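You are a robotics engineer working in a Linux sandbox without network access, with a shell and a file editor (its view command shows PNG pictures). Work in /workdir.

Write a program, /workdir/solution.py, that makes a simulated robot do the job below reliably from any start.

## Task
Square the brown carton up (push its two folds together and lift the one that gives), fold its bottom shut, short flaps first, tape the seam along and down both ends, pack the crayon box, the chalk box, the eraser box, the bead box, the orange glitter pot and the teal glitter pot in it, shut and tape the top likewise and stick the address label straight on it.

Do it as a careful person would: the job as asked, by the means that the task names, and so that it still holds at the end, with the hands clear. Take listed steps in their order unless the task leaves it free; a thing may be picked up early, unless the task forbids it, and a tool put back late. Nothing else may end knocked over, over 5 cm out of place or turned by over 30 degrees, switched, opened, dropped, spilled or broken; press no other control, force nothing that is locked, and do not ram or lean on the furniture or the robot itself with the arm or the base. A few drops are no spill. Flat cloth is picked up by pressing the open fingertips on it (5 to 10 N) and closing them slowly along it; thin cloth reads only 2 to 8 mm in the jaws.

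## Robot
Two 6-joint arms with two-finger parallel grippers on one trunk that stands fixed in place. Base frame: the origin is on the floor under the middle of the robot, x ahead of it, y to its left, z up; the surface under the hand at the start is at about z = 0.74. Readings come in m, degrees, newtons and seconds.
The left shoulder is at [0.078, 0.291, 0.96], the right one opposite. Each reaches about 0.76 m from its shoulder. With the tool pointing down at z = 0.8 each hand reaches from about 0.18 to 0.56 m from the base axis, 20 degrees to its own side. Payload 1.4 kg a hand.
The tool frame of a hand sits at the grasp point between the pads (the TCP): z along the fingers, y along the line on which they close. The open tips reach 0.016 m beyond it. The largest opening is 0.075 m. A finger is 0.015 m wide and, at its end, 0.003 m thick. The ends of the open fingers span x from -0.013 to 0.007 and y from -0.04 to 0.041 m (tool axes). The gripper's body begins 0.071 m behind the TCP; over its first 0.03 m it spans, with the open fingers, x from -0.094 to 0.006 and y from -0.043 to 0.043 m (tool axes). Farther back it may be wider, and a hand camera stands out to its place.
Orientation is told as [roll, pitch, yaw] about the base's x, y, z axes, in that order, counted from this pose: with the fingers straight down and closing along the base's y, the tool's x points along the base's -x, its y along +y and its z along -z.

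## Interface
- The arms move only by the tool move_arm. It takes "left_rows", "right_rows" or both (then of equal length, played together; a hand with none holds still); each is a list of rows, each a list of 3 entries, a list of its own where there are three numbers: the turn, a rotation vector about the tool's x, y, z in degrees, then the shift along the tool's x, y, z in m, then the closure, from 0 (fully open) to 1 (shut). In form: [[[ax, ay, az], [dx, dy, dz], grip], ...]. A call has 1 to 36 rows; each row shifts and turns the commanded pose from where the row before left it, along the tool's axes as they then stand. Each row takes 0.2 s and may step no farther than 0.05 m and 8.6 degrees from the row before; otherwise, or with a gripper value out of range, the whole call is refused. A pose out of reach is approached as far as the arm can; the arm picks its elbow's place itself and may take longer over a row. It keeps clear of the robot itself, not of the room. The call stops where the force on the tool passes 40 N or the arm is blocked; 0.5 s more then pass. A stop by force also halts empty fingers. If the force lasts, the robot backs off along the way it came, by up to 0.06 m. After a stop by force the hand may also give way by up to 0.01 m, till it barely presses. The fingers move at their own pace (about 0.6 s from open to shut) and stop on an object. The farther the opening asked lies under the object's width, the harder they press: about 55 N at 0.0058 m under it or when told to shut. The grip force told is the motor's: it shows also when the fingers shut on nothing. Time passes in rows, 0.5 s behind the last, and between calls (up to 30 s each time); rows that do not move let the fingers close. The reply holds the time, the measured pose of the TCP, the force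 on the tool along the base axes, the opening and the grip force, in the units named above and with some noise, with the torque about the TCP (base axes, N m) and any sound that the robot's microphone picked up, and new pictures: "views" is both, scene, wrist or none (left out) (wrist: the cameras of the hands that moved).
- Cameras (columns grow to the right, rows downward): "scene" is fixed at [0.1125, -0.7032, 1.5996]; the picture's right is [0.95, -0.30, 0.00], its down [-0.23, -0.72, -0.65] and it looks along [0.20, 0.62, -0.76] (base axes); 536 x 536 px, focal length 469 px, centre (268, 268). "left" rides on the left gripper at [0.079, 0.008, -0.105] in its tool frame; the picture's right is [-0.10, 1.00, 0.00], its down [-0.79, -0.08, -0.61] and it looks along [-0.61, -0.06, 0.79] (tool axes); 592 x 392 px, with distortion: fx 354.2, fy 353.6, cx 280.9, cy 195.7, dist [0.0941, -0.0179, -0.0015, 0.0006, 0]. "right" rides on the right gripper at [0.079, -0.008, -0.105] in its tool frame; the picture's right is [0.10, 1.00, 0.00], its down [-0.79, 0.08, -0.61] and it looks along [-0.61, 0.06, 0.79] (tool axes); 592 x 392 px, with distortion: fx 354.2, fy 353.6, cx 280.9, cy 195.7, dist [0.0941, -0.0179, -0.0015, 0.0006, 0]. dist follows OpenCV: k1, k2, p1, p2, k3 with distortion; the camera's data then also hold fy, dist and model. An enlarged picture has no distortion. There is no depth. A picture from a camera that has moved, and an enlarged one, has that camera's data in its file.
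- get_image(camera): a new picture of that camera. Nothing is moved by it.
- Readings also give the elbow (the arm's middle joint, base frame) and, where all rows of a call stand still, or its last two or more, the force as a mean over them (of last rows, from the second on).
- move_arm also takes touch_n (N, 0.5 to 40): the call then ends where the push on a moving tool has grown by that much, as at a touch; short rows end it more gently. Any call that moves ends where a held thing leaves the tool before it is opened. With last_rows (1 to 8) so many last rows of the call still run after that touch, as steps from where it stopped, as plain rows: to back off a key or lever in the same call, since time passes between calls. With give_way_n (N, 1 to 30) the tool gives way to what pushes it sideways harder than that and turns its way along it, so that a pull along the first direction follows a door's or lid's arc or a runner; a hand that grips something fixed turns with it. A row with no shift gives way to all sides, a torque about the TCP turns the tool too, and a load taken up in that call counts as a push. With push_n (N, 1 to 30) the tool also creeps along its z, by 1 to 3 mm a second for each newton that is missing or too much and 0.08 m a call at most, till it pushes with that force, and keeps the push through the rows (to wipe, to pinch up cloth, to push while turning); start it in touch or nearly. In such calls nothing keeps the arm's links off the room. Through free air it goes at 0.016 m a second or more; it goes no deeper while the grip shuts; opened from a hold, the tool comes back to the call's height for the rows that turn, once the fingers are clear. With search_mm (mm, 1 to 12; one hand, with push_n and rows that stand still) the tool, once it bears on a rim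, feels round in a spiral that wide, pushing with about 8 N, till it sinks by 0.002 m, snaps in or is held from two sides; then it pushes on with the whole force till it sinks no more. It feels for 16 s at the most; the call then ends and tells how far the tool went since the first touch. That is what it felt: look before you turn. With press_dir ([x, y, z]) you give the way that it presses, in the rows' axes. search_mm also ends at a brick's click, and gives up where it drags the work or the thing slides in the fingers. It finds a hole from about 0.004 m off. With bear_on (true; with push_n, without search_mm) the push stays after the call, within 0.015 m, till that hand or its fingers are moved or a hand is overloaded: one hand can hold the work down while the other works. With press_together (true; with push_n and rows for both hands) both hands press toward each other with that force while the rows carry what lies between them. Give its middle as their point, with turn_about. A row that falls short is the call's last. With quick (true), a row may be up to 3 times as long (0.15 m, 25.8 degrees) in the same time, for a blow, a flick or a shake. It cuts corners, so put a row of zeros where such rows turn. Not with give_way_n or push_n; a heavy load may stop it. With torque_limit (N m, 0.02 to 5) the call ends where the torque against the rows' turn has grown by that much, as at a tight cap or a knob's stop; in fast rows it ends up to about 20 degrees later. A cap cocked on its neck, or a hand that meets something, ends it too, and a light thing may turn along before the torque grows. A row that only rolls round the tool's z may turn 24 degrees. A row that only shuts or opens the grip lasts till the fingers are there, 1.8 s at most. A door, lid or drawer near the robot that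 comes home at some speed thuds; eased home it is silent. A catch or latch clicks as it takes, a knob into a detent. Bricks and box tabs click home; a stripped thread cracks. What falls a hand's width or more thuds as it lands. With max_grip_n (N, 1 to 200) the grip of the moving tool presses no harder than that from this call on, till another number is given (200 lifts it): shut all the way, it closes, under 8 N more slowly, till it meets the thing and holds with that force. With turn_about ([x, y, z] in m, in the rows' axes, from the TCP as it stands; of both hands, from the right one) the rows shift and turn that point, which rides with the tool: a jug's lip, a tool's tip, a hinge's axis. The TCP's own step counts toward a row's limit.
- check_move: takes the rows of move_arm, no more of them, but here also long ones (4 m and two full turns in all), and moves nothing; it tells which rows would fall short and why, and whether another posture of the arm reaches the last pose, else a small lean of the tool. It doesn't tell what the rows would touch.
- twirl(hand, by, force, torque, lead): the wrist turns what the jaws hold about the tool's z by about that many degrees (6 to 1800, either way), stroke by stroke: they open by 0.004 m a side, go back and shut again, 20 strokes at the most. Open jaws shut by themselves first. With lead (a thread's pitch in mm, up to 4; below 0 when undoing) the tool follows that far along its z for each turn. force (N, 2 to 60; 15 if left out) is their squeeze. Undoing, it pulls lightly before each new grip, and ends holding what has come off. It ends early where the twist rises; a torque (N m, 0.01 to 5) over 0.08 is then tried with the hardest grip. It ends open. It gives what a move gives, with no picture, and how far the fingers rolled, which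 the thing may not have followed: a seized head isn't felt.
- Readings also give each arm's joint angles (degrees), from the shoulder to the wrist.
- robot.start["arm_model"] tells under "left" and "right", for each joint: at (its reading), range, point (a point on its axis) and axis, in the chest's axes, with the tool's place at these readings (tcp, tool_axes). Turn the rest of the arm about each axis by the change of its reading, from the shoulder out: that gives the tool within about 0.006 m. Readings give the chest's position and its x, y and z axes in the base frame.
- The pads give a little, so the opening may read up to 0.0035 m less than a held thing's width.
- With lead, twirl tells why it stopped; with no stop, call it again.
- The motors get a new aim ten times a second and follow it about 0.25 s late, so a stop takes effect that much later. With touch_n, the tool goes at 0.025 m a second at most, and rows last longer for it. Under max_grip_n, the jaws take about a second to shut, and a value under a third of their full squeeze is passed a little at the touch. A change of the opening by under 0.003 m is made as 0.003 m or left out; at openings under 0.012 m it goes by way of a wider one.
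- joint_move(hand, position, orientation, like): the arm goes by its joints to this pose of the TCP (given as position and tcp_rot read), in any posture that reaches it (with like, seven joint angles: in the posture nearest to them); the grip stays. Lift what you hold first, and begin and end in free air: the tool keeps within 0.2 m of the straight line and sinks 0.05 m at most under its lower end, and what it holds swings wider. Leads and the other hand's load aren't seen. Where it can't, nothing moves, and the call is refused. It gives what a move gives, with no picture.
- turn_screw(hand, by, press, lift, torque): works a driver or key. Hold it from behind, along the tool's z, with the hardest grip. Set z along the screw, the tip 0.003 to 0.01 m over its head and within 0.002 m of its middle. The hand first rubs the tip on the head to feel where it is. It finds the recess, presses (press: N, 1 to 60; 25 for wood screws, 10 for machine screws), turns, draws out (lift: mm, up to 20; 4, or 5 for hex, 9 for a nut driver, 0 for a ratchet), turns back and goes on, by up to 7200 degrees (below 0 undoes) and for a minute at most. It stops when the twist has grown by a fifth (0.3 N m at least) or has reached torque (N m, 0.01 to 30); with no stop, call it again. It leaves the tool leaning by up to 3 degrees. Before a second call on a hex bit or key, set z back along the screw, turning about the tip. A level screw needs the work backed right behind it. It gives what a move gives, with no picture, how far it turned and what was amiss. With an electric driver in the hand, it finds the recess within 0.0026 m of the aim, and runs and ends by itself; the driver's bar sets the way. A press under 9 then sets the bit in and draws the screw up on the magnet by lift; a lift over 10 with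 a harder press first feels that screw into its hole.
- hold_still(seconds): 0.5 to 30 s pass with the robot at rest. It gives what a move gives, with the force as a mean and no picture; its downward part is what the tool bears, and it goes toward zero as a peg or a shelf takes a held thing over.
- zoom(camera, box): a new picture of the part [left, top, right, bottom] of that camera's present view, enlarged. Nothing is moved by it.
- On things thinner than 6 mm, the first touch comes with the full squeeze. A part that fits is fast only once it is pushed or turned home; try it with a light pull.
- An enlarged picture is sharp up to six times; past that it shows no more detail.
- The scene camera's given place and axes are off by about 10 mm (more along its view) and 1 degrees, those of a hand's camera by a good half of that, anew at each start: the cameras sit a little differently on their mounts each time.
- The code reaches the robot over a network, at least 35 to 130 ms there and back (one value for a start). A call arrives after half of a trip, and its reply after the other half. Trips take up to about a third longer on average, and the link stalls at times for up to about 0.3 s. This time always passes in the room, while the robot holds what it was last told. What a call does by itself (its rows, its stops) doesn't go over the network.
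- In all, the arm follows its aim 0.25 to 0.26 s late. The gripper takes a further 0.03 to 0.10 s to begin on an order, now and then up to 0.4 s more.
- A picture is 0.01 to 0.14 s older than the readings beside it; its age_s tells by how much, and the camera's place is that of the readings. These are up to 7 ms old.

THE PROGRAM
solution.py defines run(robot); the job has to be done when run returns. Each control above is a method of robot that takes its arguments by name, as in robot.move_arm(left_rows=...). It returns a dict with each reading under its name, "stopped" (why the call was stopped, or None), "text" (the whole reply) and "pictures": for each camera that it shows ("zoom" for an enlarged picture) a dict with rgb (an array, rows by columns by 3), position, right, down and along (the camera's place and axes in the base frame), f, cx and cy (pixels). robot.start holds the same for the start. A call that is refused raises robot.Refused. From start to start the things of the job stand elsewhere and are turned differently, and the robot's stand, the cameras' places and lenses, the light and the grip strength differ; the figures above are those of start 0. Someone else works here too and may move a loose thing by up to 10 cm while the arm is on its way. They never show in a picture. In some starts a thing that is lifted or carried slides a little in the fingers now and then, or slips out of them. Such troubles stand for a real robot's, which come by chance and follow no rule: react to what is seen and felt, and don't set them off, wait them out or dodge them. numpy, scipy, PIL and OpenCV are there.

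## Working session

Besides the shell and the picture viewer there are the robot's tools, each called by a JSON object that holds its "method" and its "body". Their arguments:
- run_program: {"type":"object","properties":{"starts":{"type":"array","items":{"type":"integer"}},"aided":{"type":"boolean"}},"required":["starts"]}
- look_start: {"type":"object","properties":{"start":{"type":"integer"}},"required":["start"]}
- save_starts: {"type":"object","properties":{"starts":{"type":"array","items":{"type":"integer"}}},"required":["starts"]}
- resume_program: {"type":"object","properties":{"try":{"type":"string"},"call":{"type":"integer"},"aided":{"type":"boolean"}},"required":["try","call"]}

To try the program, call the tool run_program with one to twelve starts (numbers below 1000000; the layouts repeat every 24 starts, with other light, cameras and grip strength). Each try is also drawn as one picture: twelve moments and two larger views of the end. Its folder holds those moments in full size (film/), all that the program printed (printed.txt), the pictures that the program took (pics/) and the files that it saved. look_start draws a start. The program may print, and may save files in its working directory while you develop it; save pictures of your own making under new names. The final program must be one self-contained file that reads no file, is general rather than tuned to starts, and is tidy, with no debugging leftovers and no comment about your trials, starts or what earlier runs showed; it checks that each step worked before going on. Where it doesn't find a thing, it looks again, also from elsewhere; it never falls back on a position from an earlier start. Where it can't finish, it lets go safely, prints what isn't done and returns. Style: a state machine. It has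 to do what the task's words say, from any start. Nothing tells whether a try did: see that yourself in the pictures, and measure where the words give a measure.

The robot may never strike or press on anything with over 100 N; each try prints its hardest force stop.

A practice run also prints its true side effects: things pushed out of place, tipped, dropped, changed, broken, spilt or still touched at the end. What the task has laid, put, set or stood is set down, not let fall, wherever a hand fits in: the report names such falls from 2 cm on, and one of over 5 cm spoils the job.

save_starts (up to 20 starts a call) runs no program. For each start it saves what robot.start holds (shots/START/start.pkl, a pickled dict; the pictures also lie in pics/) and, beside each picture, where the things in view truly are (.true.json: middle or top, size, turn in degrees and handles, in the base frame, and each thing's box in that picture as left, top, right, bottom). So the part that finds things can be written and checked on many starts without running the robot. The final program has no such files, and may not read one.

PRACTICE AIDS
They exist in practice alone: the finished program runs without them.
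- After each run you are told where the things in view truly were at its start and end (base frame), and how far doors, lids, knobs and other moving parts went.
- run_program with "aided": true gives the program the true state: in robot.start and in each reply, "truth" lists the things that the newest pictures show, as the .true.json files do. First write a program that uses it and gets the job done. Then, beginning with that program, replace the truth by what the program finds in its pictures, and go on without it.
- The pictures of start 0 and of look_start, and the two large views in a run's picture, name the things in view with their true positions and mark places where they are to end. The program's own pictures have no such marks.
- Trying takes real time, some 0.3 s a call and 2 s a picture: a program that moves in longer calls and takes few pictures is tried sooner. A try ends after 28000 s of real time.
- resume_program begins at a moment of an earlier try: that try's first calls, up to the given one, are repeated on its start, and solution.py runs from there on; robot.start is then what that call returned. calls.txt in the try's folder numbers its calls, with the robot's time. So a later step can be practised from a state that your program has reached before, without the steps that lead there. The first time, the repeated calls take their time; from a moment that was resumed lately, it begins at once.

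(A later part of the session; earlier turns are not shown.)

{"method": "run_program", "body": {"starts": [12]}}

```text
start 12: the program ran to its end; ended at 50 s after 33 calls; force stops 0; side effects: none; picture: runs/004_start12/film.png
truly, at the start (base frame, m): brown carton middle [0.397, 0.204, 0.742], turned -90.0 degrees; crayon box middle [0.587, 0.189, 0.75], turned 38.0 degrees; brown carton inside top [0.357, 0.204, 0.818], turned -90.0 degrees; chalk box middle [0.353, 0.5, 0.752], turned 122.0 degrees; eraser box middle [0.683, 0.383, 0.754], turned 34.0 degrees; bead box middle [0.46, 0.548, 0.755], turned -141.0 degrees; orange glitter pot middle [0.454, 0.361, 0.761], turned 73.0 degrees; teal glitter pot middle [0.462, 0.461, 0.761], turned 142.0 degrees; address label middle [0.425, -0.325, 0.815], turned -90.0 degrees; brown carton back bottom flap middle [0.314, 0.054, 0.751], turned to 0.0 degrees (shut 90.0, open 0.0); brown carton back wall middle [0.398, 0.054, 0.751], turned to 178.0 degrees (shut 90.0, open 0.0); brown carton front bottom flap middle [0.313, 0.204, 0.742], turned to 0.0 degrees (shut 90.0, open 0.0); brown carton back top flap middle [0.482, 0.055, 0.751], turned to 0.0 degrees (shut 90.0, open 0.0); brown carton left bottom flap middle [0.317, 0.234, 0.748], turned to 0.0 degrees (shut 90.0, open 0.0); brown carton left wall middle [0.397, 0.234, 0.748], turned to 2.0 degrees (shut 90.0, open 0.0); red tape gun middle [0.464, -0.186, 0.769], turned 2.0 degrees
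truly, at the end (base frame, m): brown carton middle [0.397, 0.204, 0.742], turned -90.0 degrees; crayon box middle [0.587, 0.189, 0.75], turned 38.0 degrees; brown carton inside top [0.357, 0.204, 0.818], turned -90.0 degrees; chalk box middle [0.353, 0.5, 0.752], turned 122.0 degrees; eraser box middle [0.683, 0.383, 0.754], turned 34.0 degrees; bead box middle [0.46, 0.548, 0.755], turned -141.0 degrees; orange glitter pot middle [0.454, 0.361, 0.761], turned 73.0 degrees; teal glitter pot middle [0.462, 0.461, 0.761], turned 142.0 degrees; address label middle [0.425, -0.325, 0.815], turned -90.0 degrees; brown carton left wall middle [0.397, 0.234, 0.748], turned to 2.0 degrees (shut 90.0, open 0.0); brown carton left top flap middle [0.476, 0.235, 0.748], turned to 0.0 degrees (shut 90.0, open 0.0); brown carton left bottom flap middle [0.317, 0.234, 0.748], turned to 0.0 degrees (shut 90.0, open 0.0); brown carton front top flap middle [0.481, 0.205, 0.742], turned to 0.0 degrees (shut 90.0, open 0.0); brown carton front bottom flap middle [0.313, 0.204, 0.742], turned to 0.0 degrees (shut 90.0, open 0.0); brown carton back wall middle [0.398, 0.054, 0.751], turned to 178.0 degrees (shut 90.0, open 0.0); brown carton back top flap middle [0.482, 0.055, 0.751], turned to 0.0 degrees (shut 90.0, open 0.0)
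truly, parts that move: brown carton back bottom flap turns from 90 (shut) to 0 (open) degrees: 0 at the start, 0 to 0 on the way, 0 at the end; brown carton back wall turns from 90 (shut) to 0 (open) degrees: 178 at the start, 178 to 178 on the way, 178 at the end; brown carton front bottom flap turns from 90 (shut) to 0 (open) degrees: 0 at the start, 0 to 0 on the way, 0 at the end; brown carton back top flap turns from 90 (shut) to 0 (open) degrees: 0 at the start, 0 to 0 on the way, 0 at the end; brown carton left bottom flap turns from 90 (shut) to 0 (open) degrees: 0 at the start, 0 to 0 on the way, 0 at the end; brown carton left wall turns from 90 (shut) to 0 (open) degrees: 2 at the start, 2 to 2 on the way, 2 at the end; brown carton right top flap turns from 90 (shut) to 0 (open) degrees: -0 at the start, -0 to -0 on the way, -0 at the end; brown carton right wall turns from 90 (shut) to 0 (open) degrees: 2 at the start, 2 to 2 on the way, 2 at the end
7, -2.5, -3.1] None wall 11.2
go1 right t 16.4 err [ 0.3 -2.5  5.6] [ 0.6989 -1.2006 -0.0927] F [-10.2, -2.8, -2.8] None wall 11.9
go1 right t 17.2 err [ 0.6 -2.4  5.7] [ 0.7011 -1.2994  0.1079] F [-8.7, -3.5, -3.8] None wall 12.4
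go1 right t 18.2 err [ 0.3 -2.5  5.1] [ 0.701  -1.1994  0.1073] F [-10.0, -2.8, -3.7] None wall 13.0
go1 right t 19.0 err [ 0.2 -2.3  4.5] [ 0.7009 -1.0994  0.1067] F [-7.3, -3.2, -2.7] None wall 13.6
go1 right t 19.8 err [ 0.  -2.5  5.3] [ 0.8011 -1.2993  0.1091] F [-9.8, -3.5, -4.0] None wall 14.1
go1 right t 20.9 err [ 2.7 -1.6  5.6] [ 0.9015 -1.7992  0.1141] F [-7.2, -3.6, -2.2] None wall 14.7
go1 right t 21.7 err [ 2.8 -1.5  4. ] [ 0.9016 -1.8992  0.1149] F [-9.4, -2.7, -3.8] None wall 15.4
go4 right t 22.5 err [-87.2  11.9  75.6] [ 1.0976 -2.5009 -0.076 ] F [-11.4, -2.7, -5.3] None wall 16.3
go8 right t 25.0 err [-96.6   3.1  60. ] [-0.1522  2.0067  1.814 ] F [9.5, 2.2, 2.3] None wall 18.2
go17 right t 29.2 err [-96.4   7.8  63.2] [-0.1859  1.7792 -1.2111] F [8.2, 2.1, 1.9] None wall 21.1
go9 right t 31.6 err [-95.4   4.7  69.1] [-0.1244  1.3981  2.0011] F [4.3, 0.8, 1.8] None wall 22.9
go4 right t 33.1 err [-87.6  10.1  70.5] [-0.2112 -0.7972 -1.6014] F [4.4, 1.1, 1.0] None wall 24.2
go7 right t 34.7 err [-103.   -66.4   32.8] [ 1.4187 -1.7852  1.2218] F [-4.1, -2.8, -3.1] None wall 25.3
go9 left t 37.1 err [ 0.1  3.8 -0.9] [ 0.1764 -1.503  -1.7973] F [-5.6, -0.4, -3.0] None wall 26.8
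go5 left t 38.8 err [-2.   0.9  8.5] [-0.299   0.1029 -1.0997] F [0.9, -0.5, 1.5] None wall 28.4
left hand would fall short: row 1 (row 1: joint 2 at its end (1 is at the shoulder); short by 0.033 m and 0.0 degrees; no clear posture reaches the last pose from here)
clock: 49.5
left_position: [0.4008, 0.2496, 0.8567]
left_tcp_rot: [-0.4, -0.5, -0.5]
left_wrist_force: [0.1, 0.3, 2.0]
left_mean force: [-0.11, 0.56, 1.83]
left_ft_torque: [0.0, 0.09, -0.05]
left_gripper_width: 0.075
left_grip_force: 0.1
left_joint angles: [7.4, 29.7, 0.0, 95.4, 54.3, 89.7, 6.9]
left_elbow: [0.2091, 0.2809, 1.189]
right_position: [0.2951, -0.1664, 1.0341]
right_tcp_rot: [1.1, -1.2, 0.4]
right_wrist_force: [-3.1, -1.3, -1.8]
right_mean force: [-2.97, -2.05, -2.55]
right_ft_torque: [0.06, -0.03, 0.04]
right_gripper_width: 0.075
right_grip_force: 0.0
right_joint angles: [25.4, 7.9, 0.0, 83.6, 86.9, 89.5, 24.9]
right_elbow: [0.1111, -0.276, 1.222]
chest position: [-0.0002, -0.0, 0.9599]
chest axes: [[1.0, 0.0, 0.0], [0.0, 1.0, 0.0], [0.0, 0.0, 1.0]] 34.257601737976074
```

```bash
cd /workdir; cat $(ls -d runs/* | tail -1)/printed.txt; ls $(ls -d runs/* | tail -1)/pics
```

```text
zero right t 0.8 err [-0.2  0.3  0. ] [ 0.1     0.0021 -0.0009] F [0.2, 0.0, -0.3] None wall 0.6
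zero right t 1.6 err [-0.2  0.3  0. ] [ 0.1     0.0021 -0.0009] F [-0.2, -0.2, 0.6] None wall 1.1
zero right t 2.5 err [-0.2  0.3  0. ] [ 0.1     0.0021 -0.0009] F [-0.2, -0.1, 0.0] None wall 1.7
clock: 2.5
left_position: [0.1854, 0.6267, 0.954]
left_tcp_rot: [1.6, 0.1, 0.9]
left_wrist_force: [0.1, 0.0, 0.8]
left_mean force: [0.25, 0.05, -0.27]
left_ft_torque: [-0.04, 0.01, -0.01]
left_gripper_width: 0.075
left_grip_force: 0.0
left_joint angles: [-62.3, 20.2, 0.0, 86.7, 71.8, 90.9, -61.3]
left_elbow: [0.112, 0.3979, 1.208]
right_position: [0.2682, 0.015, 0.956]
right_tcp_rot: [1.3, 0.5, 1.2]
right_wrist_force: [-0.2, -0.1, 0.0]
right_mean force: [-0.12, -0.17, -0.04]
right_ft_torque: [-0.01, -0.01, 0.01]
right_gripper_width: 0.075
right_grip_force: 0.0
right_joint angles: [50.9, 29.3, 0.0, 73.1, 76.9, 88.8, 49.7]
right_elbow: [0.1542, -0.1839, 1.1899]
right joints allow a turn about the tool's z of: [60.0, -170.0]
chest position: [-0.0002, -0.0, 0.9599]
chest axes: [[1.0, 0.0, 0.0], [0.0, 1.0, 0.0], [0.0, 0.0, 1.0]]
go7 right t 4.5 err [3.7 3.9 3.2] [ 0.9737 -2.0129 -1.4824] F [-8.3, -2.3, -2.8] None wall 3.7
clock: 4.5
left_position: [0.1854, 0.6267, 0.954]
left_tcp_rot: [1.6, 0.1, 0.9]
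left_wrist_force: [-1.1, 0.2, 0.6]
left_ft_torque: [0.0, -0.02, 0.01]
left_gripper_width: 0.075
left_grip_force: 0.1
left_joint angles: [-62.3, 20.2, 0.0, 86.7, 71.8, 90.9, -61.3]
left_elbow: [0.112, 0.3979, 1.208]
right_position: [0.4537, -0.1761, 0.9532]
right_tcp_rot: [1.0, -2.0, -1.5]
right_wrist_force: [-8.3, -2.3, -2.8]
right_ft_torque: [0.1, -0.05, -0.05]
right_gripper_width: 0.075
right_grip_force: 0.0
right_joint angles: [15.6, 41.8, 0.0, 53.3, 82.7, 89.6, 17.1]
right_elbow: [0.2489, -0.247, 1.1569]
right joints allow a turn about the tool's z of: [100.0, -140.0]
chest position: [-0.0002, -0.0001, 0.9599]
chest axes: [[1.0, 0.0, 0.0], [0.0, 1.0, 0.0001], [0.0, -0.0001, 1.0]]
zero right t 5.3 err [-0.1  1.9  4.3] [ 0.6933 -1.1042 -0.6933] F [-9.2, -2.7, -3.2] None wall 4.4
zero right t 6.1 err [0.  1.9 4.4] [ 0.6933 -1.1042 -0.6933] F [-9.6, -2.1, -3.3] None wall 4.9
zero right t 7.0 err [0.  2.  4.4] [ 0.6933 -1.1042 -0.6933] F [-8.7, -2.3, -2.7] None wall 5.5
go2 right t 8.0 err [-4.   0.6  5.5] [ 0.1055  0.8994 -0.7008] F [2.5, -0.2, 0.6] None wall 6.2
go2 right t 9.0 err [7.3 3.1 6. ] [ 1.182  -2.9072 -0.6695] F [-7.0, -3.2, -2.9] None wall 6.9
go2 right t 10.0 err [-3.7  0.   6.4] [ 0.1047  0.8995 -0.6008] F [2.3, 0.4, 2.0] None wall 7.6
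go2 right t 11.1 err [6.1 3.3 4.4] [ 1.0885 -2.6047 -0.4749] F [-6.8, -2.1, -2.1] None wall 8.4
go2 right t 12.1 err [-3.   1.2  6.7] [ 0.2026  0.5991 -0.501 ] F [1.4, 0.6, 2.4] None wall 9.0
go2 right t 13.1 err [6.1 3.4 4.3] [ 1.0885 -2.6047 -0.4749] F [-6.5, -1.9, -2.6] None wall 9.7
go1 right t 13.9 err [0.9 0.7 5.7] [ 0.6943 -1.303  -0.492 ] F [-8.6, -2.5, -3.4] None wall 10.2
go1 right t 14.8 err [ 0.8 -1.1  5.9] [ 0.6958 -1.2024 -0.3927] F [-8.5, -2.5, -3.8] None wall 10.7
go1 right t 15.6 err [ 0.6 -2.1  5.5] [ 0.6968 -1.2018 -0.2927] F [-8.7, -2.5, -3.1] None wall 11.2
go1 right t 16.4 err [ 0.3 -2.5  5.6] [ 0.6989 -1.2006 -0.0927] F [-10.2, -2.8, -2.8] None wall 11.9
go1 right t 17.2 err [ 0.6 -2.4  5.7] [ 0.7011 -1.2994  0.1079] F [-8.7, -3.5, -3.8] None wall 12.4
go1 right t 18.2 err [ 0.3 -2.5  5.1] [ 0.701  -1.1994  0.1073] F [-10.0, -2.8, -3.7] None wall 13.0
go1 right t 19.0 err [ 0.2 -2.3  4.5] [ 0.7009 -1.0994  0.1067] F [-7.3, -3.2, -2.7] None wall 13.6
go1 right t 19.8 err [ 0.  -2.5  5.3] [ 0.8011 -1.2993  0.1091] F [-9.8, -3.5, -4.0] None wall 14.1
go1 right t 20.9 err [ 2.7 -1.6  5.6] [ 0.9015 -1.7992  0.1141] F [-7.2, -3.6, -2.2] None wall 14.7
go1 right t 21.7 err [ 2.8 -1.5  4. ] [ 0.9016 -1.8992  0.1149] F [-9.4, -2.7, -3.8] None wall 15.4
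go4 right t 22.5 err [-87.2  11.9  75.6] [ 1.0976 -2.5009 -0.076 ] F [-11.4, -2.7, -5.3] None wall 16.3
go8 right t 25.0 err [-96.6   3.1  60. ] [-0.1522  2.0067  1.814 ] F [9.5, 2.2, 2.3] None wall 18.2
go17 right t 29.2 err [-96.4   7.8  63.2] [-0.1859  1.7792 -1.2111] F [8.2, 2.1, 1.9] None wall 21.1
go9 right t 31.6 err [-95.4   4.7  69.1] [-0.1244  1.3981  2.0011] F [4.3, 0.8, 1.8] None wall 22.9
go4 right t 33.1 err [-87.6  10.1  70.5] [-0.2112 -0.7972 -1.6014] F [4.4, 1.1, 1.0] None wall 24.2
go7 right t 34.7 err [-103.   -66.4   32.8] [ 1.4187 -1.7852  1.2218] F [-4.1, -2.8, -3.1] None wall 25.3
go9 left t 37.1 err [ 0.1  3.8 -0.9] [ 0.1764 -1.503  -1.7973] F [-5.6, -0.4, -3.0] None wall 26.8
go5 left t 38.8 err [-2.   0.9  8.5] [-0.299   0.1029 -1.0997] F [0.9, -0.5, 1.5] None wall 28.4
left hand would fall short: row 1 (row 1: joint 2 at its end (1 is at the shoulder); short by 0.033 m and 0.0 degrees; no clear posture reaches the last pose from here)
clock: 49.5
left_position: [0.4008, 0.2496, 0.8567]
left_tcp_rot: [-0.4, -0.5, -0.5]
left_wrist_force: [0.1, 0.3, 2.0]
left_mean force: [-0.11, 0.56, 1.83]
left_ft_torque: [0.0, 0.09, -0.05]
left_gripper_width: 0.075
left_grip_force: 0.1
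left_joint angles: [7.4, 29.7, 0.0, 95.4, 54.3, 89.7, 6.9]
left_elbow: [0.2091, 0.2809, 1.189]
right_position: [0.2951, -0.1664, 1.0341]
right_tcp_rot: [1.1, -1.2, 0.4]
right_wrist_force: [-3.1, -1.3, -1.8]
right_mean force: [-2.97, -2.05, -2.55]
right_ft_torque: [0.06, -0.03, 0.04]
right_gripper_width: 0.075
right_grip_force: 0.0
right_joint angles: [25.4, 7.9, 0.0, 83.6, 86.9, 89.5, 24.9]
right_elbow: [0.1111, -0.276, 1.222]
chest position: [-0.0002, -0.0, 0.9599]
chest axes: [[1.0, 0.0, 0.0], [0.0, 1.0, 0.0], [0.0, 0.0, 1.0]] 34.257601737976074
000_left.json
000_left.png
000_right.json
000_right.png
000_scene.json
000_scene.png
004_right.json
004_right.png
004_scene.json
004_scene.png
027_right.json
027_right.png
028_right.json
028_right.png
029_right.json
029_right.png
031_right.json
031_right.png
032_right.json
032_right.png
036_left.json
036_left.png
036_scene.json
036_scene.png
```

```bash
cd /workdir; cat > dev/mont.py << 'EOF'
import sys,glob,os
from PIL import Image, ImageDraw
# usage: mont.py out cols scale files...
out,cols,sc=sys.argv[1],int(sys.argv[2]),float(sys.argv[3])
fs=sys.argv[4:]
ims=[Image.open(f).convert('RGB') for f in fs]
w=int(max(i.width for i in ims)*sc);h=int(max(i.height for i in ims)*sc)
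W=Image.new('RGB',(w*min(cols,len(ims)),h*((len(ims)+cols-1)//cols)))
d=ImageDraw.Draw(W)
for k,(i,f) in enumerate(zip(ims,fs)):
    W.paste(i.resize((int(i.width*sc),int(i.height*sc)),Image.LANCZOS),((k%cols)*w,(k//cols)*h))
    d.text(((k%cols)*w+3,(k//cols)*h+2),os.path.basename(f)[:-4],fill=(255,255,0))
W.save(out)
EOF
R=runs/004_start12/pics; python3 dev/mont.py tmp/z.png 2 1 $R/004_right.png $R/028_right.png $R/029_right.png $R/032_right.png
python3 -c "
import sys; sys.path.insert(0,'src')
from kin import *
print('radial range from the j1 axis (margin>=3), tool pitched outward by tilt')
for tilt in [-45,-30,-15,0,15,30,45,60,75,90]:
    s='%4d '%tilt
    for z in [.76,.80,.85,.9,.95,1.0,1.05,1.1]:
        rs=[r for r in np.arange(0.0,.8,.005) if inverse('right',vec(.06+r,-.3,z),rot(Y,-tilt)@DOWN)[1]>=3]
        s+=' z%.2f:'%z+('%.2f-%.2f'%(min(rs),max(rs)) if rs else '    -    ')
    print(s)
"
```

```text
radial range from the j1 axis (margin>=3), tool pitched outward by tilt
 -45  z0.76:0.00-0.27 z0.80:0.00-0.25 z0.85:0.00-0.21 z0.90:0.00-0.15 z0.95:    -     z1.00:    -     z1.05:    -     z1.10:    -    
 -30  z0.76:0.00-0.35 z0.80:0.00-0.33 z0.85:0.00-0.30 z0.90:0.00-0.24 z0.95:    -     z1.00:    -     z1.05:    -     z1.10:    -    
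 -15  z0.76:0.01-0.42 z0.80:0.00-0.41 z0.85:0.00-0.39 z0.90:0.00-0.35 z0.95:0.06-0.28 z1.00:    -     z1.05:    -     z1.10:    -    
   0  z0.76:0.07-0.48 z0.80:0.04-0.48 z0.85:0.00-0.47 z0.90:0.01-0.45 z0.95:0.04-0.41 z1.00:0.12-0.33 z1.05:    -     z1.10:    -    
  15  z0.76:0.13-0.55 z0.80:0.10-0.54 z0.85:0.01-0.53 z0.90:0.02-0.52 z0.95:0.04-0.49 z1.00:0.08-0.46 z1.05:0.14-0.40 z1.10:    -    
  30  z0.76:0.20-0.61 z0.80:0.18-0.60 z0.85:0.07-0.59 z0.90:0.05-0.58 z0.95:0.05-0.56 z1.00:0.06-0.54 z1.05:0.10-0.50 z1.10:0.14-0.46
  45  z0.76:0.26-0.67 z0.80:0.25-0.67 z0.85:0.20-0.66 z0.90:0.12-0.65 z0.95:0.09-0.63 z1.00:0.09-0.61 z1.05:0.09-0.58 z1.10:0.09-0.54
  60  z0.76:0.33-0.71 z0.80:0.30-0.71 z0.85:0.29-0.71 z0.90:0.18-0.70 z0.95:0.17-0.70 z1.00:0.12-0.68 z1.05:0.12-0.65 z1.10:0.12-0.62
  75  z0.76:0.47-0.74 z0.80:0.43-0.74 z0.85:0.35-0.75 z0.90:0.33-0.75 z0.95:0.27-0.74 z1.00:0.20-0.73 z1.05:0.17-0.71 z1.10:0.15-0.69
  90  z0.76:0.59-0.74 z0.80:0.58-0.76 z0.85:0.55-0.77 z0.90:0.48-0.77 z0.95:0.35-0.77 z1.00:0.32-0.77 z1.05:0.23-0.75 z1.10:0.20-0.73
```

View /workdir/tmp/z.png

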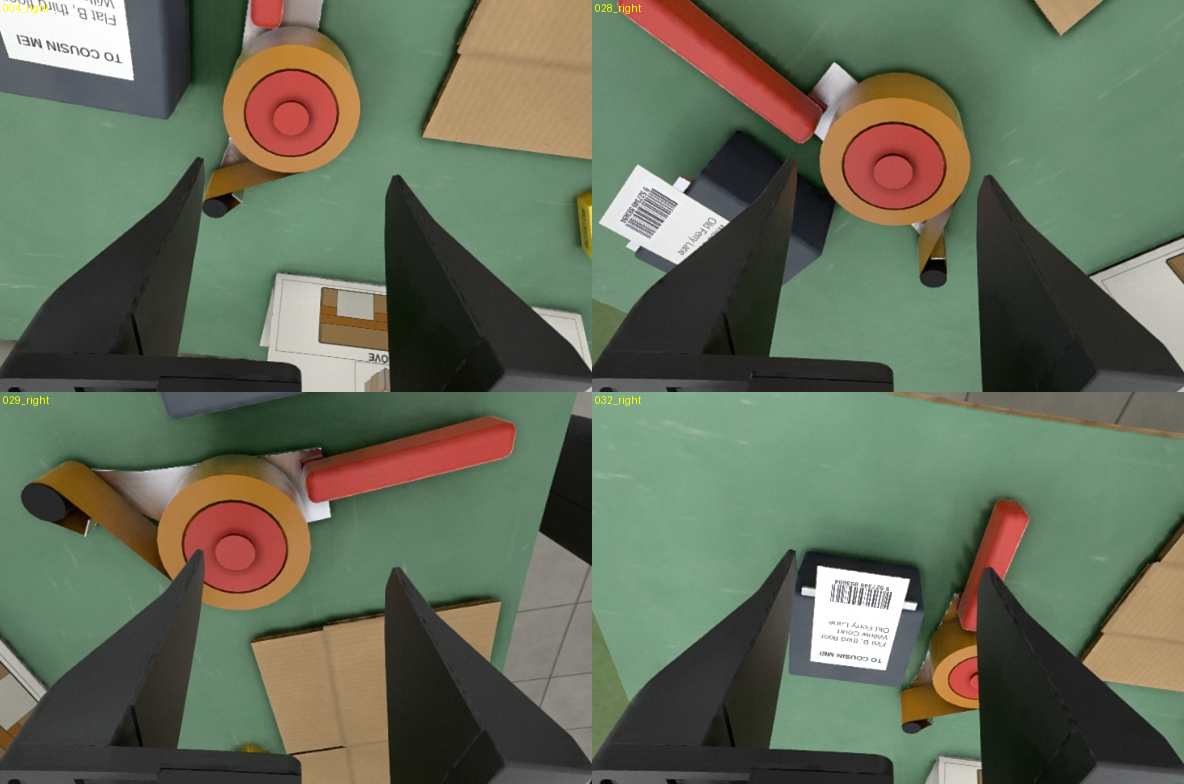

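```bash
cd /workdir; cat > dev/devlib.py << 'EOF'
import time, json
np.set_printoptions(precision=3, suppress=True, linewidth=200)
LOG = open('log.txt', 'w')
def log(*a):
    print(*a, file=LOG, flush=True)

def meas(r, h):
    return np.array(r[h + '_position'], float), rpy_to_matrix(r[h + '_tcp_rot'])

class Dev:
    def __init__(self, robot):
        self.robot = robot
        self.r = robot.start
        self.aim = {h: meas(self.r, h) for h in HANDS}
        self.g = {h: 0.0 if self.r[h+'_gripper_width']>.07 else 1.0 for h in HANDS}
        self.truth = {}
        self.calls = 0
        self.note(self.r)
    def note(self, r):
        for t in r.get('truth') or []:
            self.truth[t['name']] = dict(t, t=r.get('clock', self.r['clock']))
        if 'left_position' in r: self.r = r
    def pos(self, h): return meas(self.r, h)[0]
    def rot(self, h): return meas(self.r, h)[1]
    def sample(self, h, way, step, turn):
        p, R = self.aim[h]; g = self.g[h]; out = []
        for w in way:
            p1 = np.array(w[0], float) if w[0] is not None else p
            R1 = w[1] if len(w) > 1 and w[1] is not None else R
            g = w[2] if len(w) > 2 and w[2] is not None else g
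            rv = rotvec(R.T @ R1)
            n = int(max(1, np.ceil(np.linalg.norm(p1 - p) / step - 1e-6), np.ceil(np.linalg.norm(rv) / turn - 1e-6)))
            out += [(p + (p1 - p) * k / n, R @ from_rotvec(rv * k / n), g) for k in range(1, n + 1)]
            p, R = p1, R1
        return out
    def move(self, left=None, right=None, step=0.04, turn=8.0, tag='', quiet=False, **opt):
        S = {h: self.sample(h, w, step, turn) for h, w in (('left', left), ('right', right)) if w}
        n = max(len(s) for s in S.values())
        for h, s in S.items():
            s += [s[-1]] * (n - len(s))
            m = [inverse(h, p, R)[1] for p, R, g in s]
            if min(m) < 0: log('  !! IK', tag, h, int(np.argmin(m)), n, inverse(h, *s[int(np.argmin(m))][:2]))
        views = opt.pop('views', None)
        for a in range(0, n, 36):
            kw = dict(opt)
            if views and a + 36 >= n: kw['views'] = views
            for h, s in S.items():
                p, R = self.aim[h]; rows = []
                for p1, R1, g in s[a:a + 36]:
                    rows.append([[float(v) for v in rotvec(R.T @ R1)], [float(v) for v in R.T @ (p1 - p)], float(g)]); p, R = p1, R1
                kw[h + '_rows'] = rows; self.aim[h] = (p, R); self.g[h] = g
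            r = self.robot.move_arm(**kw); self.note(r); self.calls += 1
            extra = [l for l in r['text'].split('\n') if not l.startswith(('left_', 'right_', 'chest', 'clock', 'left joints allow', 'right joints allow', 'truth'))]
            if not quiet or r['stopped'] or extra:
                log('#%d t%.1f %s' % (self.calls, r['clock'], tag), ' | '.join('%s p%s e%s r%s F%s w%.3f' % (h[0], self.pos(h), np.round(1000 * (self.pos(h) - self.aim[h][0])).astype(int), np.round(rotvec(self.rot(h) @ self.aim[h][1].T), 1), np.round(r[h + '_wrist_force']).astype(int), r[h+'_gripper_width']) for h in S), r['stopped'] or '', ' ; '.join(extra)[:400])
            if r['stopped']:
                for h in S: self.aim[h] = meas(r, h)
                return r
        return r
    def look(self, cam='scene', box=None):
        r = self.robot.zoom(camera=cam, box=[int(b) for b in box]) if box is not None else self.robot.get_image(camera=cam)
        self.note(r); self.calls += 1
        return r['pictures']['zoom' if box is not None else cam]
    def zoom_at(self, p, size=0.2, cam='scene'):
        c = self.robot.start['pictures']['scene'] if not hasattr(self,'scene') and 'scene' in self.robot.start.get('pictures',{}) else getattr(self,'scene',None)
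        if c is None: c = self.scene = self.look('scene')
        d = np.asarray(p) - c['position']; z = d @ c['along']
        u, v = c['cx'] + c['f'] * (d @ c['right']) / z, c['cy'] + c['f'] * (d @ c['down']) / z; s = min(c['f'] * size / z, 267)
        u = np.clip(u, s, 535 - s); v = np.clip(v, s, 535 - s)
        return self.look('scene', (u - s, v - s, u + s, v + s))
    def carton(self, tag=''):
        now = self.r['clock']
        s = ''
        for n, t in self.truth.items():
            if n.startswith('brown carton') and 'now' in t and t['t'] >= now - 1e-6:
                s += ' %s:%.0f' % (''.join(w[0] if w != 'back' else 'K' for w in n.split()[2:]).replace('f', 'F', 1) if n.split()[2] == 'front' else ''.join(w[0] if w != 'back' else 'K' for w in n.split()[2:]), t['now'])
        b = self.truth.get('brown carton inside', {})
        log('   carton', tag, s, 'inside', b.get('top'), b.get('yaw'))
EOF
cat > dev/e2.py << 'EOF'
def run(robot):
    d=Dev(robot)
    # gun nose close-ups
    nose=vec(.605,-.215,.77)
    d.move(right=[(vec(.42,-.15,.92),rot(Y,-20)@DOWN)],left=[(vec(.3,.45,.98),DOWN)])
    def cam_on(h,target,dist,R):
        along=R@vec(-.61,.06*-SIDE[h],.79)
        return target-along*dist-R@vec(.079,.008*SIDE[h],-.105)
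    for R,dist in [(rot(Y,20)@DOWN,.25),(rot(Y,-10)@DOWN,.22),(rot(Z,-70)@rot(Y,-15)@DOWN,.24),(rot(Z,-35)@rot(Y,-5)@DOWN,.22),(rot(Z,70)@rot(Y,0)@DOWN,.24)]:
        p=cam_on('right',nose,dist,R); p[2]=max(p[2],.84)
        log(p,inverse('right',p,R))
        if inverse('right',p,R)[1]<0: continue
        d.move(right=[(p,R)],views='wrist')
        d.look('right',(180,100,400,300))
    d.move(right=[(vec(.42,-.15,.95),DOWN)])
    # gripper seen by the scene camera
    for R,g in [(rot(Z,90)@rot(Y,-70)@DOWN,0),(rot(Z,60)@rot(Y,-80)@DOWN@rot(Z,90),1),(rot(Z,60)@rot(Y,-80)@DOWN@rot(Z,-90),0.0),(rot(Z,60)@rot(Y,-80)@DOWN,1)]:
        p=vec(.42,.12,1.08)
        log(inverse('right',p,R))
        d.move(right=[(p,R,g),(p,R),(p,R)])
        d.zoom_at(p-R[:,2]*.08,.15)
        log('pose',d.pos('right'),d.rot('right'))
EOF
dev/build.sh src/kin.py dev/devlib.py dev/e2.py
cat > dev/last.sh << 'EOF'
#!/bin/bash
ls -d /workdir/runs/* | sort -V | tail -${1:-1}
EOF
chmod +x dev/last.sh
```

```text
(no output)
```

{"method": "run_program", "body": {"starts": [12]}}

```text
start 12: the program ran to its end; ended at 22 s after 12 calls; force stops 0; side effects: none; picture: runs/005_start12/film.png
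truly, at the start (base frame, m): brown carton middle [0.397, 0.204, 0.742], turned -90.0 degrees; crayon box middle [0.587, 0.189, 0.75], turned 38.0 degrees; brown carton inside top [0.357, 0.204, 0.818], turned -90.0 degrees; chalk box middle [0.353, 0.5, 0.752], turned 122.0 degrees; eraser box middle [0.683, 0.383, 0.754], turned 34.0 degrees; bead box middle [0.46, 0.548, 0.755], turned -141.0 degrees; orange glitter pot middle [0.454, 0.361, 0.761], turned 73.0 degrees; teal glitter pot middle [0.462, 0.461, 0.761], turned 142.0 degrees; address label middle [0.425, -0.325, 0.815], turned -90.0 degrees; brown carton back bottom flap middle [0.314, 0.054, 0.751], turned to 0.0 degrees (shut 90.0, open 0.0); brown carton back wall middle [0.398, 0.054, 0.751], turned to 178.0 degrees (shut 90.0, open 0.0); brown carton front bottom flap middle [0.313, 0.204, 0.742], turned to 0.0 degrees (shut 90.0, open 0.0); brown carton back top flap middle [0.482, 0.055, 0.751], turned to 0.0 degrees (shut 90.0, open 0.0); brown carton left bottom flap middle [0.317, 0.234, 0.748], turned to 0.0 degrees (shut 90.0, open 0.0); brown carton left wall middle [0.397, 0.234, 0.748], turned to 2.0 degrees (shut 90.0, open 0.0); red tape gun middle [0.464, -0.186, 0.769], turned 2.0 degrees
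truly, at the end (base frame, m): brown carton middle [0.397, 0.204, 0.742], turned -90.0 degrees; crayon box middle [0.587, 0.189, 0.75], turned 38.0 degrees; brown carton inside top [0.357, 0.204, 0.818], turned -90.0 degrees; chalk box middle [0.353, 0.5, 0.752], turned 122.0 degrees; eraser box middle [0.683, 0.383, 0.754], turned 34.0 degrees; bead box middle [0.46, 0.548, 0.755], turned -141.0 degrees; orange glitter pot middle [0.454, 0.361, 0.761], turned 73.0 degrees; teal glitter pot middle [0.462, 0.461, 0.761], turned 142.0 degrees; address label middle [0.425, -0.325, 0.815], turned -90.0 degrees; brown carton back wall middle [0.398, 0.054, 0.751], turned to 178.0 degrees (shut 90.0, open 0.0); brown carton left bottom flap middle [0.317, 0.234, 0.748], turned to 0.0 degrees (shut 90.0, open 0.0); brown carton back top flap middle [0.482, 0.055, 0.751], turned to 0.0 degrees (shut 90.0, open 0.0); brown carton left wall middle [0.397, 0.234, 0.748], turned to 2.0 degrees (shut 90.0, open 0.0); brown carton front top flap middle [0.481, 0.205, 0.742], turned to 0.0 degrees (shut 90.0, open 0.0); brown carton back bottom flap middle [0.314, 0.054, 0.751], turned to 0.0 degrees (shut 90.0, open 0.0); brown carton left top flap middle [0.476, 0.235, 0.748], turned to 0.0 degrees (shut 90.0, open 0.0)
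truly, parts that move: brown carton back bottom flap turns from 90 (shut) to 0 (open) degrees: 0 at the start, 0 to 0 on the way, 0 at the end; brown carton back wall turns from 90 (shut) to 0 (open) degrees: 178 at the start, 178 to 178 on the way, 178 at the end; brown carton front bottom flap turns from 90 (shut) to 0 (open) degrees: 0 at the start, 0 to 0 on the way, 0 at the end; brown carton back top flap turns from 90 (shut) to 0 (open) degrees: 0 at the start, 0 to 0 on the way, 0 at the end; brown carton left bottom flap turns from 90 (shut) to 0 (open) degrees: 0 at the start, 0 to 0 on the way, 0 at the end; brown carton left wall turns from 90 (shut) to 0 (open) degrees: 2 at the start, 2 to 2 on the way, 2 at the end; brown carton front top flap turns from 90 (shut) to 0 (open) degrees: 0 at the start, 0 to 0 on the way, 0 at the end; brown carton left top flap turns from 90 (shut) to 0 (open) degrees: 0 at the start, 0 to 0 on the way, 0 at the end
```

```bash
cd /workdir; R=$(dev/last.sh); ls $R; cat $R/log.txt | cut -c1-250; python3 dev/mont.py tmp/z.png 3 0.9 $R/pics/*zoom.png
```

```text
calls.txt
film
film.png
log.txt
pics
printed.txt
solution.py
#1 t1.8  l p[0.3   0.452 0.969] e[  0   2 -11] r[-0.5  1.4 -1.9] F[-1  0 -3] w0.075 | r p[ 0.414 -0.147  0.913] e[-6  3 -7] r[ 0.2  3.  -1.2] F[6 3 0] w0.075  
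[ 0.568 -0.222  0.882] (array([  7.337,  77.825,  13.761, 108.263,  87.497,   6.899]), np.float64(-109.99590029423031))
[ 0.539 -0.22   0.84 ] (array([ 9.192, 54.946, 55.03 , 60.149, 91.59 ,  9.055]), np.float64(27.850538399572798))
#2 t3.2  r p[ 0.545 -0.219  0.845] e[7 1 5] r[-0.5 -3.1 -1.5] F[-8 -2 -2] w0.075  
[ 0.569 -0.135  0.84 ] (array([ 17.967,  76.236,  13.761,  89.459, 104.99 ,  87.895]), np.float64(-22.529121895390503))
[ 0.552 -0.184  0.84 ] (array([10.847, 74.279, 17.624, 84.61 , 93.585, 45.738]), np.float64(-8.136678262575112))
[ 0.588 -0.281  0.855] (array([  6.391,  75.626,  13.761,  90.613,  90.   , -63.609]), np.float64(-33.62299150421781))
#4 t5.3  r p[ 0.427 -0.15   0.941] e[ 7  0 -9] r[-1.  -0.4  0.7] F[4 2 1] w0.075  
(array([ 37.754,  27.122,  71.848,  21.76 ,  42.015, -23.83 ]), np.float64(40.01505582429492))
#5 t9.1  r p[0.418 0.11  1.078] e[ -2 -10  -2] r[-1.1  1.4 -1.8] F[-6 -4 -3] w0.075  
pose [0.418 0.11  1.078] [[-0.035 -0.999  0.021]
 [-0.36   0.033  0.932]
 [-0.932  0.025 -0.361]]
(array([ 39.011,  17.278, 107.26 , -23.843,  69.344,  86.189]), np.float64(31.811383093690708))
#7 t12.9  r p[0.424 0.121 1.065] e[  4   1 -15] r[-1.3  1.1  1.1] F[5 4 0] w0.000  
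pose [0.424 0.121 1.065] [[-0.875  0.102  0.472]
 [ 0.483  0.175  0.858]
 [ 0.005  0.979 -0.203]]
(array([ 51.355,  12.708, 113.34 , -25.935,  81.487, -91.512]), np.float64(26.487646495449425))
#9 t18.6  r p[0.424 0.122 1.071] e[ 4  2 -9] r[-0.8  2.   0.5] F[4 3 0] w0.074  
pose [0.424 0.122 1.071] [[ 0.87  -0.119  0.478]
 [-0.492 -0.166  0.855]
 [-0.023 -0.979 -0.203]]
(array([ 45.288,  13.356, 102.158, -15.182,  75.517,  -2.611]), np.float64(72.81811773826306))
#11 t22.2  r p[0.42  0.12  1.067] e[  0   0 -13] r[-1.2 -0.4 -0.5] F[-3 -1 -3] w0.000  
pose [0.42  0.12  1.067] [[-0.081 -0.861  0.501]
 [-0.171  0.508  0.845]
 [-0.982 -0.017 -0.188]]
```

View /workdir/tmp/z.png

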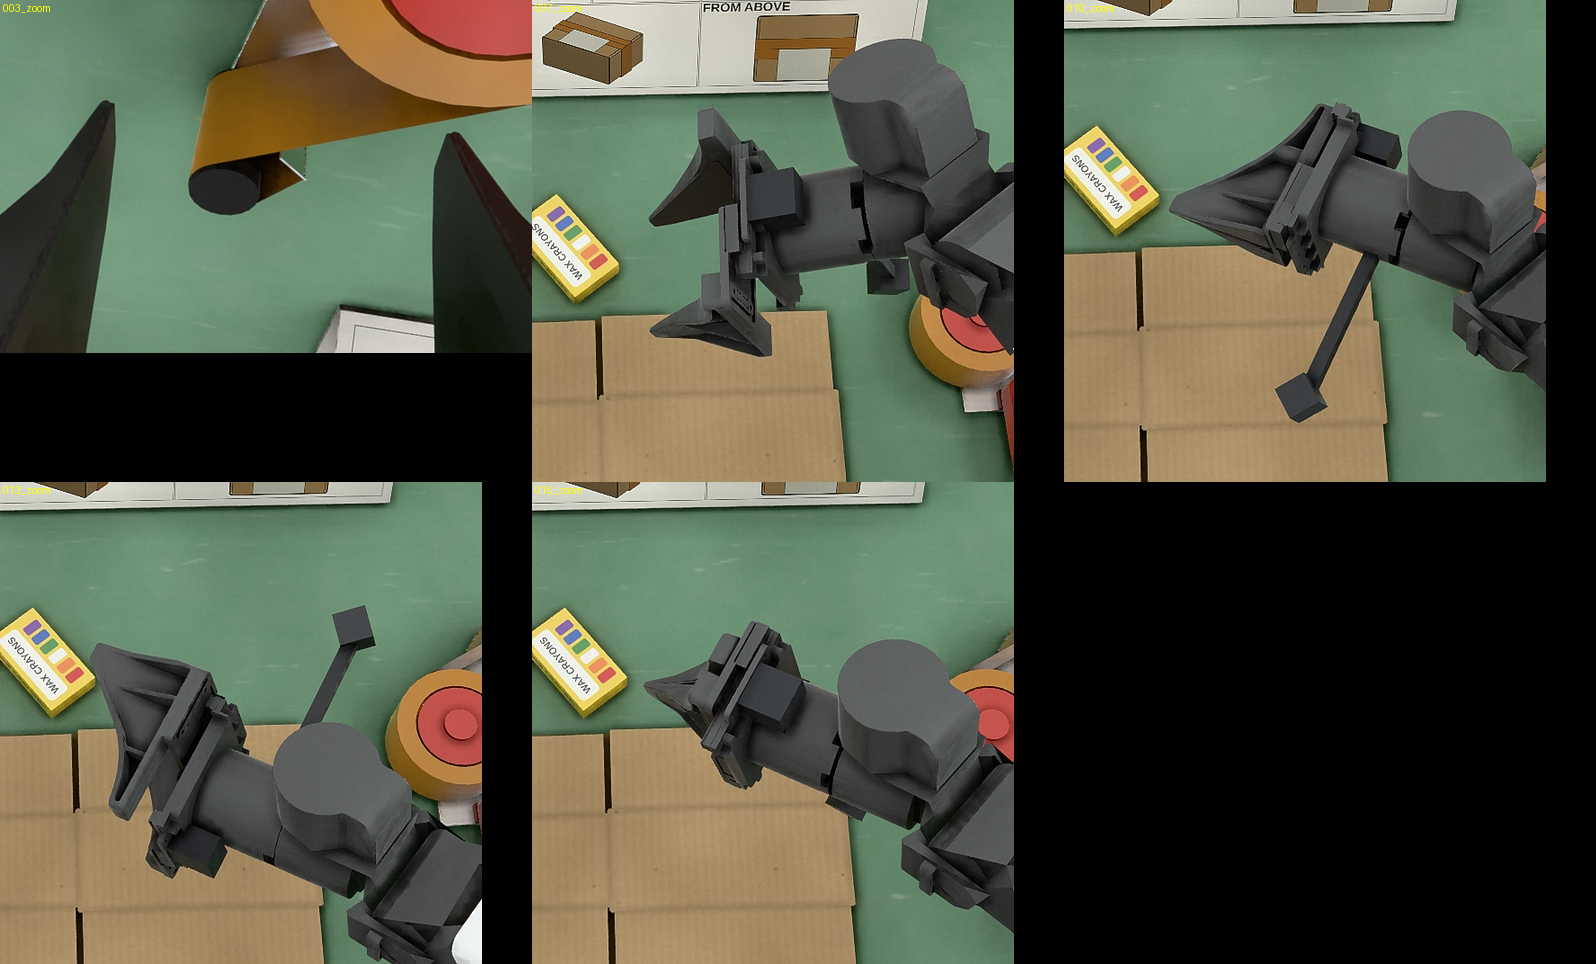

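```bash
cd /workdir; cat >> dev/devlib.py << 'EOF'

TIP = vec(-.003, 0, .016)
def at_tip(p, R, g=None): return (np.asarray(p, float) - R @ TIP, R, g)
EOF
cat > dev/e3.py << 'EOF'
def run(robot):
    d=Dev(robot)
    x=.397; A=vec(x,.311,.742); B=vec(x,.099,.742); C=vec(x,-.053,.742)
    RL=rot(X,-30)@DOWN; RR=rot(X,30)@DOWN
    log(RL[:,2],RR[:,2])
    d.move(left=[at_tip(A+(0,.02,.15),RL,1),at_tip(A+(0,.02,.025),RL,1)],right=[at_tip(C+(0,-.02,.15),RR,1),at_tip(C+(0,-.02,.025),RR,1)])
    d.move(left=[at_tip(A+(0,.02,-.02),RL)],touch_n=4,step=.004)
    d.move(left=[(None,None)]*3)
    zl=(d.pos('left')+d.rot('left')@TIP)[2]
    d.move(right=[at_tip(C+(0,-.02,-.02),RR)],touch_n=4,step=.004)
    d.move(right=[(None,None)]*3)
    zr=(d.pos('right')+d.rot('right')@TIP)[2]
    log('table',zl,zr)
    A[2]=zl+.001; B[2]=C[2]=zr+.001
    d.move(left=[at_tip(A,RL)],right=[at_tip(C,RR)],step=.005,views='both'); d.carton()
    for k in [.005,.01]:
        d.move(right=[at_tip(C+(0,k,0),RR)],step=.003,views='scene'); d.carton()
    for th in [4,8,15,25,40,60,80,95,110,125]:
        t=np.radians(th); rr=.14 if th<30 else .13
        d.move(right=[at_tip(B+(0,-rr*np.cos(t),rr*np.sin(t)),RR)],step=.008,views='scene' if th not in (40,110) else 'both'); d.carton(th)
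    d.move(right=[at_tip(B+(0,-.08,.13),RR)],step=.01,views='both'); d.carton('released')
    for i in range(3):
        robot.hold_still(seconds=5); d.move(right=[(None,None)],views='scene'); d.carton('wait')
EOF
dev/build.sh src/kin.py dev/devlib.py dev/e3.py
```

```text
(no output)
```

{"method": "run_program", "body": {"starts": [12], "aided": true}}

```text
start 12: the program ran to its end; ended at 54 s after 25 calls; force stops 0; side effects: none; picture: runs/006_start12/film.png
truly, at the start (base frame, m): brown carton middle [0.397, 0.204, 0.742], turned -90.0 degrees; crayon box middle [0.587, 0.189, 0.75], turned 38.0 degrees; brown carton inside top [0.357, 0.204, 0.818], turned -90.0 degrees; chalk box middle [0.353, 0.5, 0.752], turned 122.0 degrees; eraser box middle [0.683, 0.383, 0.754], turned 34.0 degrees; bead box middle [0.46, 0.548, 0.755], turned -141.0 degrees; orange glitter pot middle [0.454, 0.361, 0.761], turned 73.0 degrees; teal glitter pot middle [0.462, 0.461, 0.761], turned 142.0 degrees; address label middle [0.425, -0.325, 0.815], turned -90.0 degrees; brown carton back bottom flap middle [0.314, 0.054, 0.751], turned to 0.0 degrees (shut 90.0, open 0.0); brown carton back wall middle [0.398, 0.054, 0.751], turned to 178.0 degrees (shut 90.0, open 0.0); brown carton front bottom flap middle [0.313, 0.204, 0.742], turned to 0.0 degrees (shut 90.0, open 0.0); brown carton back top flap middle [0.482, 0.055, 0.751], turned to 0.0 degrees (shut 90.0, open 0.0); brown carton left bottom flap middle [0.317, 0.234, 0.748], turned to 0.0 degrees (shut 90.0, open 0.0); brown carton left wall middle [0.397, 0.234, 0.748], turned to 2.0 degrees (shut 90.0, open 0.0); red tape gun middle [0.464, -0.186, 0.769], turned 2.0 degrees
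truly, at the end (base frame, m): brown carton middle [0.397, 0.204, 0.742], turned -90.0 degrees; crayon box middle [0.587, 0.189, 0.75], turned 38.0 degrees; brown carton inside top [0.357, 0.204, 0.818], turned -90.0 degrees; eraser box middle [0.683, 0.383, 0.754], turned 34.0 degrees; orange glitter pot middle [0.454, 0.361, 0.761], turned 74.0 degrees; address label middle [0.425, -0.325, 0.815], turned -90.0 degrees; brown carton left wall middle [0.397, 0.234, 0.748], turned to 2.0 degrees (shut 90.0, open 0.0); brown carton left bottom flap middle [0.317, 0.234, 0.748], turned to 0.0 degrees (shut 90.0, open 0.0); brown carton left top flap middle [0.476, 0.235, 0.748], turned to 0.0 degrees (shut 90.0, open 0.0); brown carton right wall middle [0.398, 0.024, 0.744], turned to 2.0 degrees (shut 90.0, open 0.0); brown carton back wall middle [0.398, 0.054, 0.751], turned to 178.0 degrees (shut 90.0, open 0.0); brown carton front bottom flap middle [0.313, 0.204, 0.742], turned to 0.0 degrees (shut 90.0, open 0.0); brown carton front top flap middle [0.481, 0.205, 0.742], turned to 0.0 degrees (shut 90.0, open 0.0); brown carton back bottom flap middle [0.314, 0.054, 0.751], turned to 0.0 degrees (shut 90.0, open 0.0); brown carton right top flap middle [0.478, 0.025, 0.744], turned to -0.0 degrees (shut 90.0, open 0.0); brown carton back top flap middle [0.482, 0.055, 0.751], turned to 0.0 degrees (shut 90.0, open 0.0)
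truly, parts that move: brown carton back bottom flap turns from 90 (shut) to 0 (open) degrees: 0 at the start, 0 to 0 on the way, 0 at the end; brown carton back wall turns from 90 (shut) to 0 (open) degrees: 178 at the start, 178 to 178 on the way, 178 at the end; brown carton front bottom flap turns from 90 (shut) to 0 (open) degrees: 0 at the start, 0 to 0 on the way, 0 at the end; brown carton back top flap turns from 90 (shut) to 0 (open) degrees: 0 at the start, 0 to 0 on the way, 0 at the end; brown carton left bottom flap turns from 90 (shut) to 0 (open) degrees: 0 at the start, 0 to 0 on the way, 0 at the end; brown carton left wall turns from 90 (shut) to 0 (open) degrees: 2 at the start, 2 to 2 on the way, 2 at the end; brown carton left top flap turns from 90 (shut) to 0 (open) degrees: 0 at the start, 0 to 0 on the way, 0 at the end; brown carton front top flap turns from 90 (shut) to 0 (open) degrees: 0 at the start, 0 to 0 on the way, 0 at the end
```

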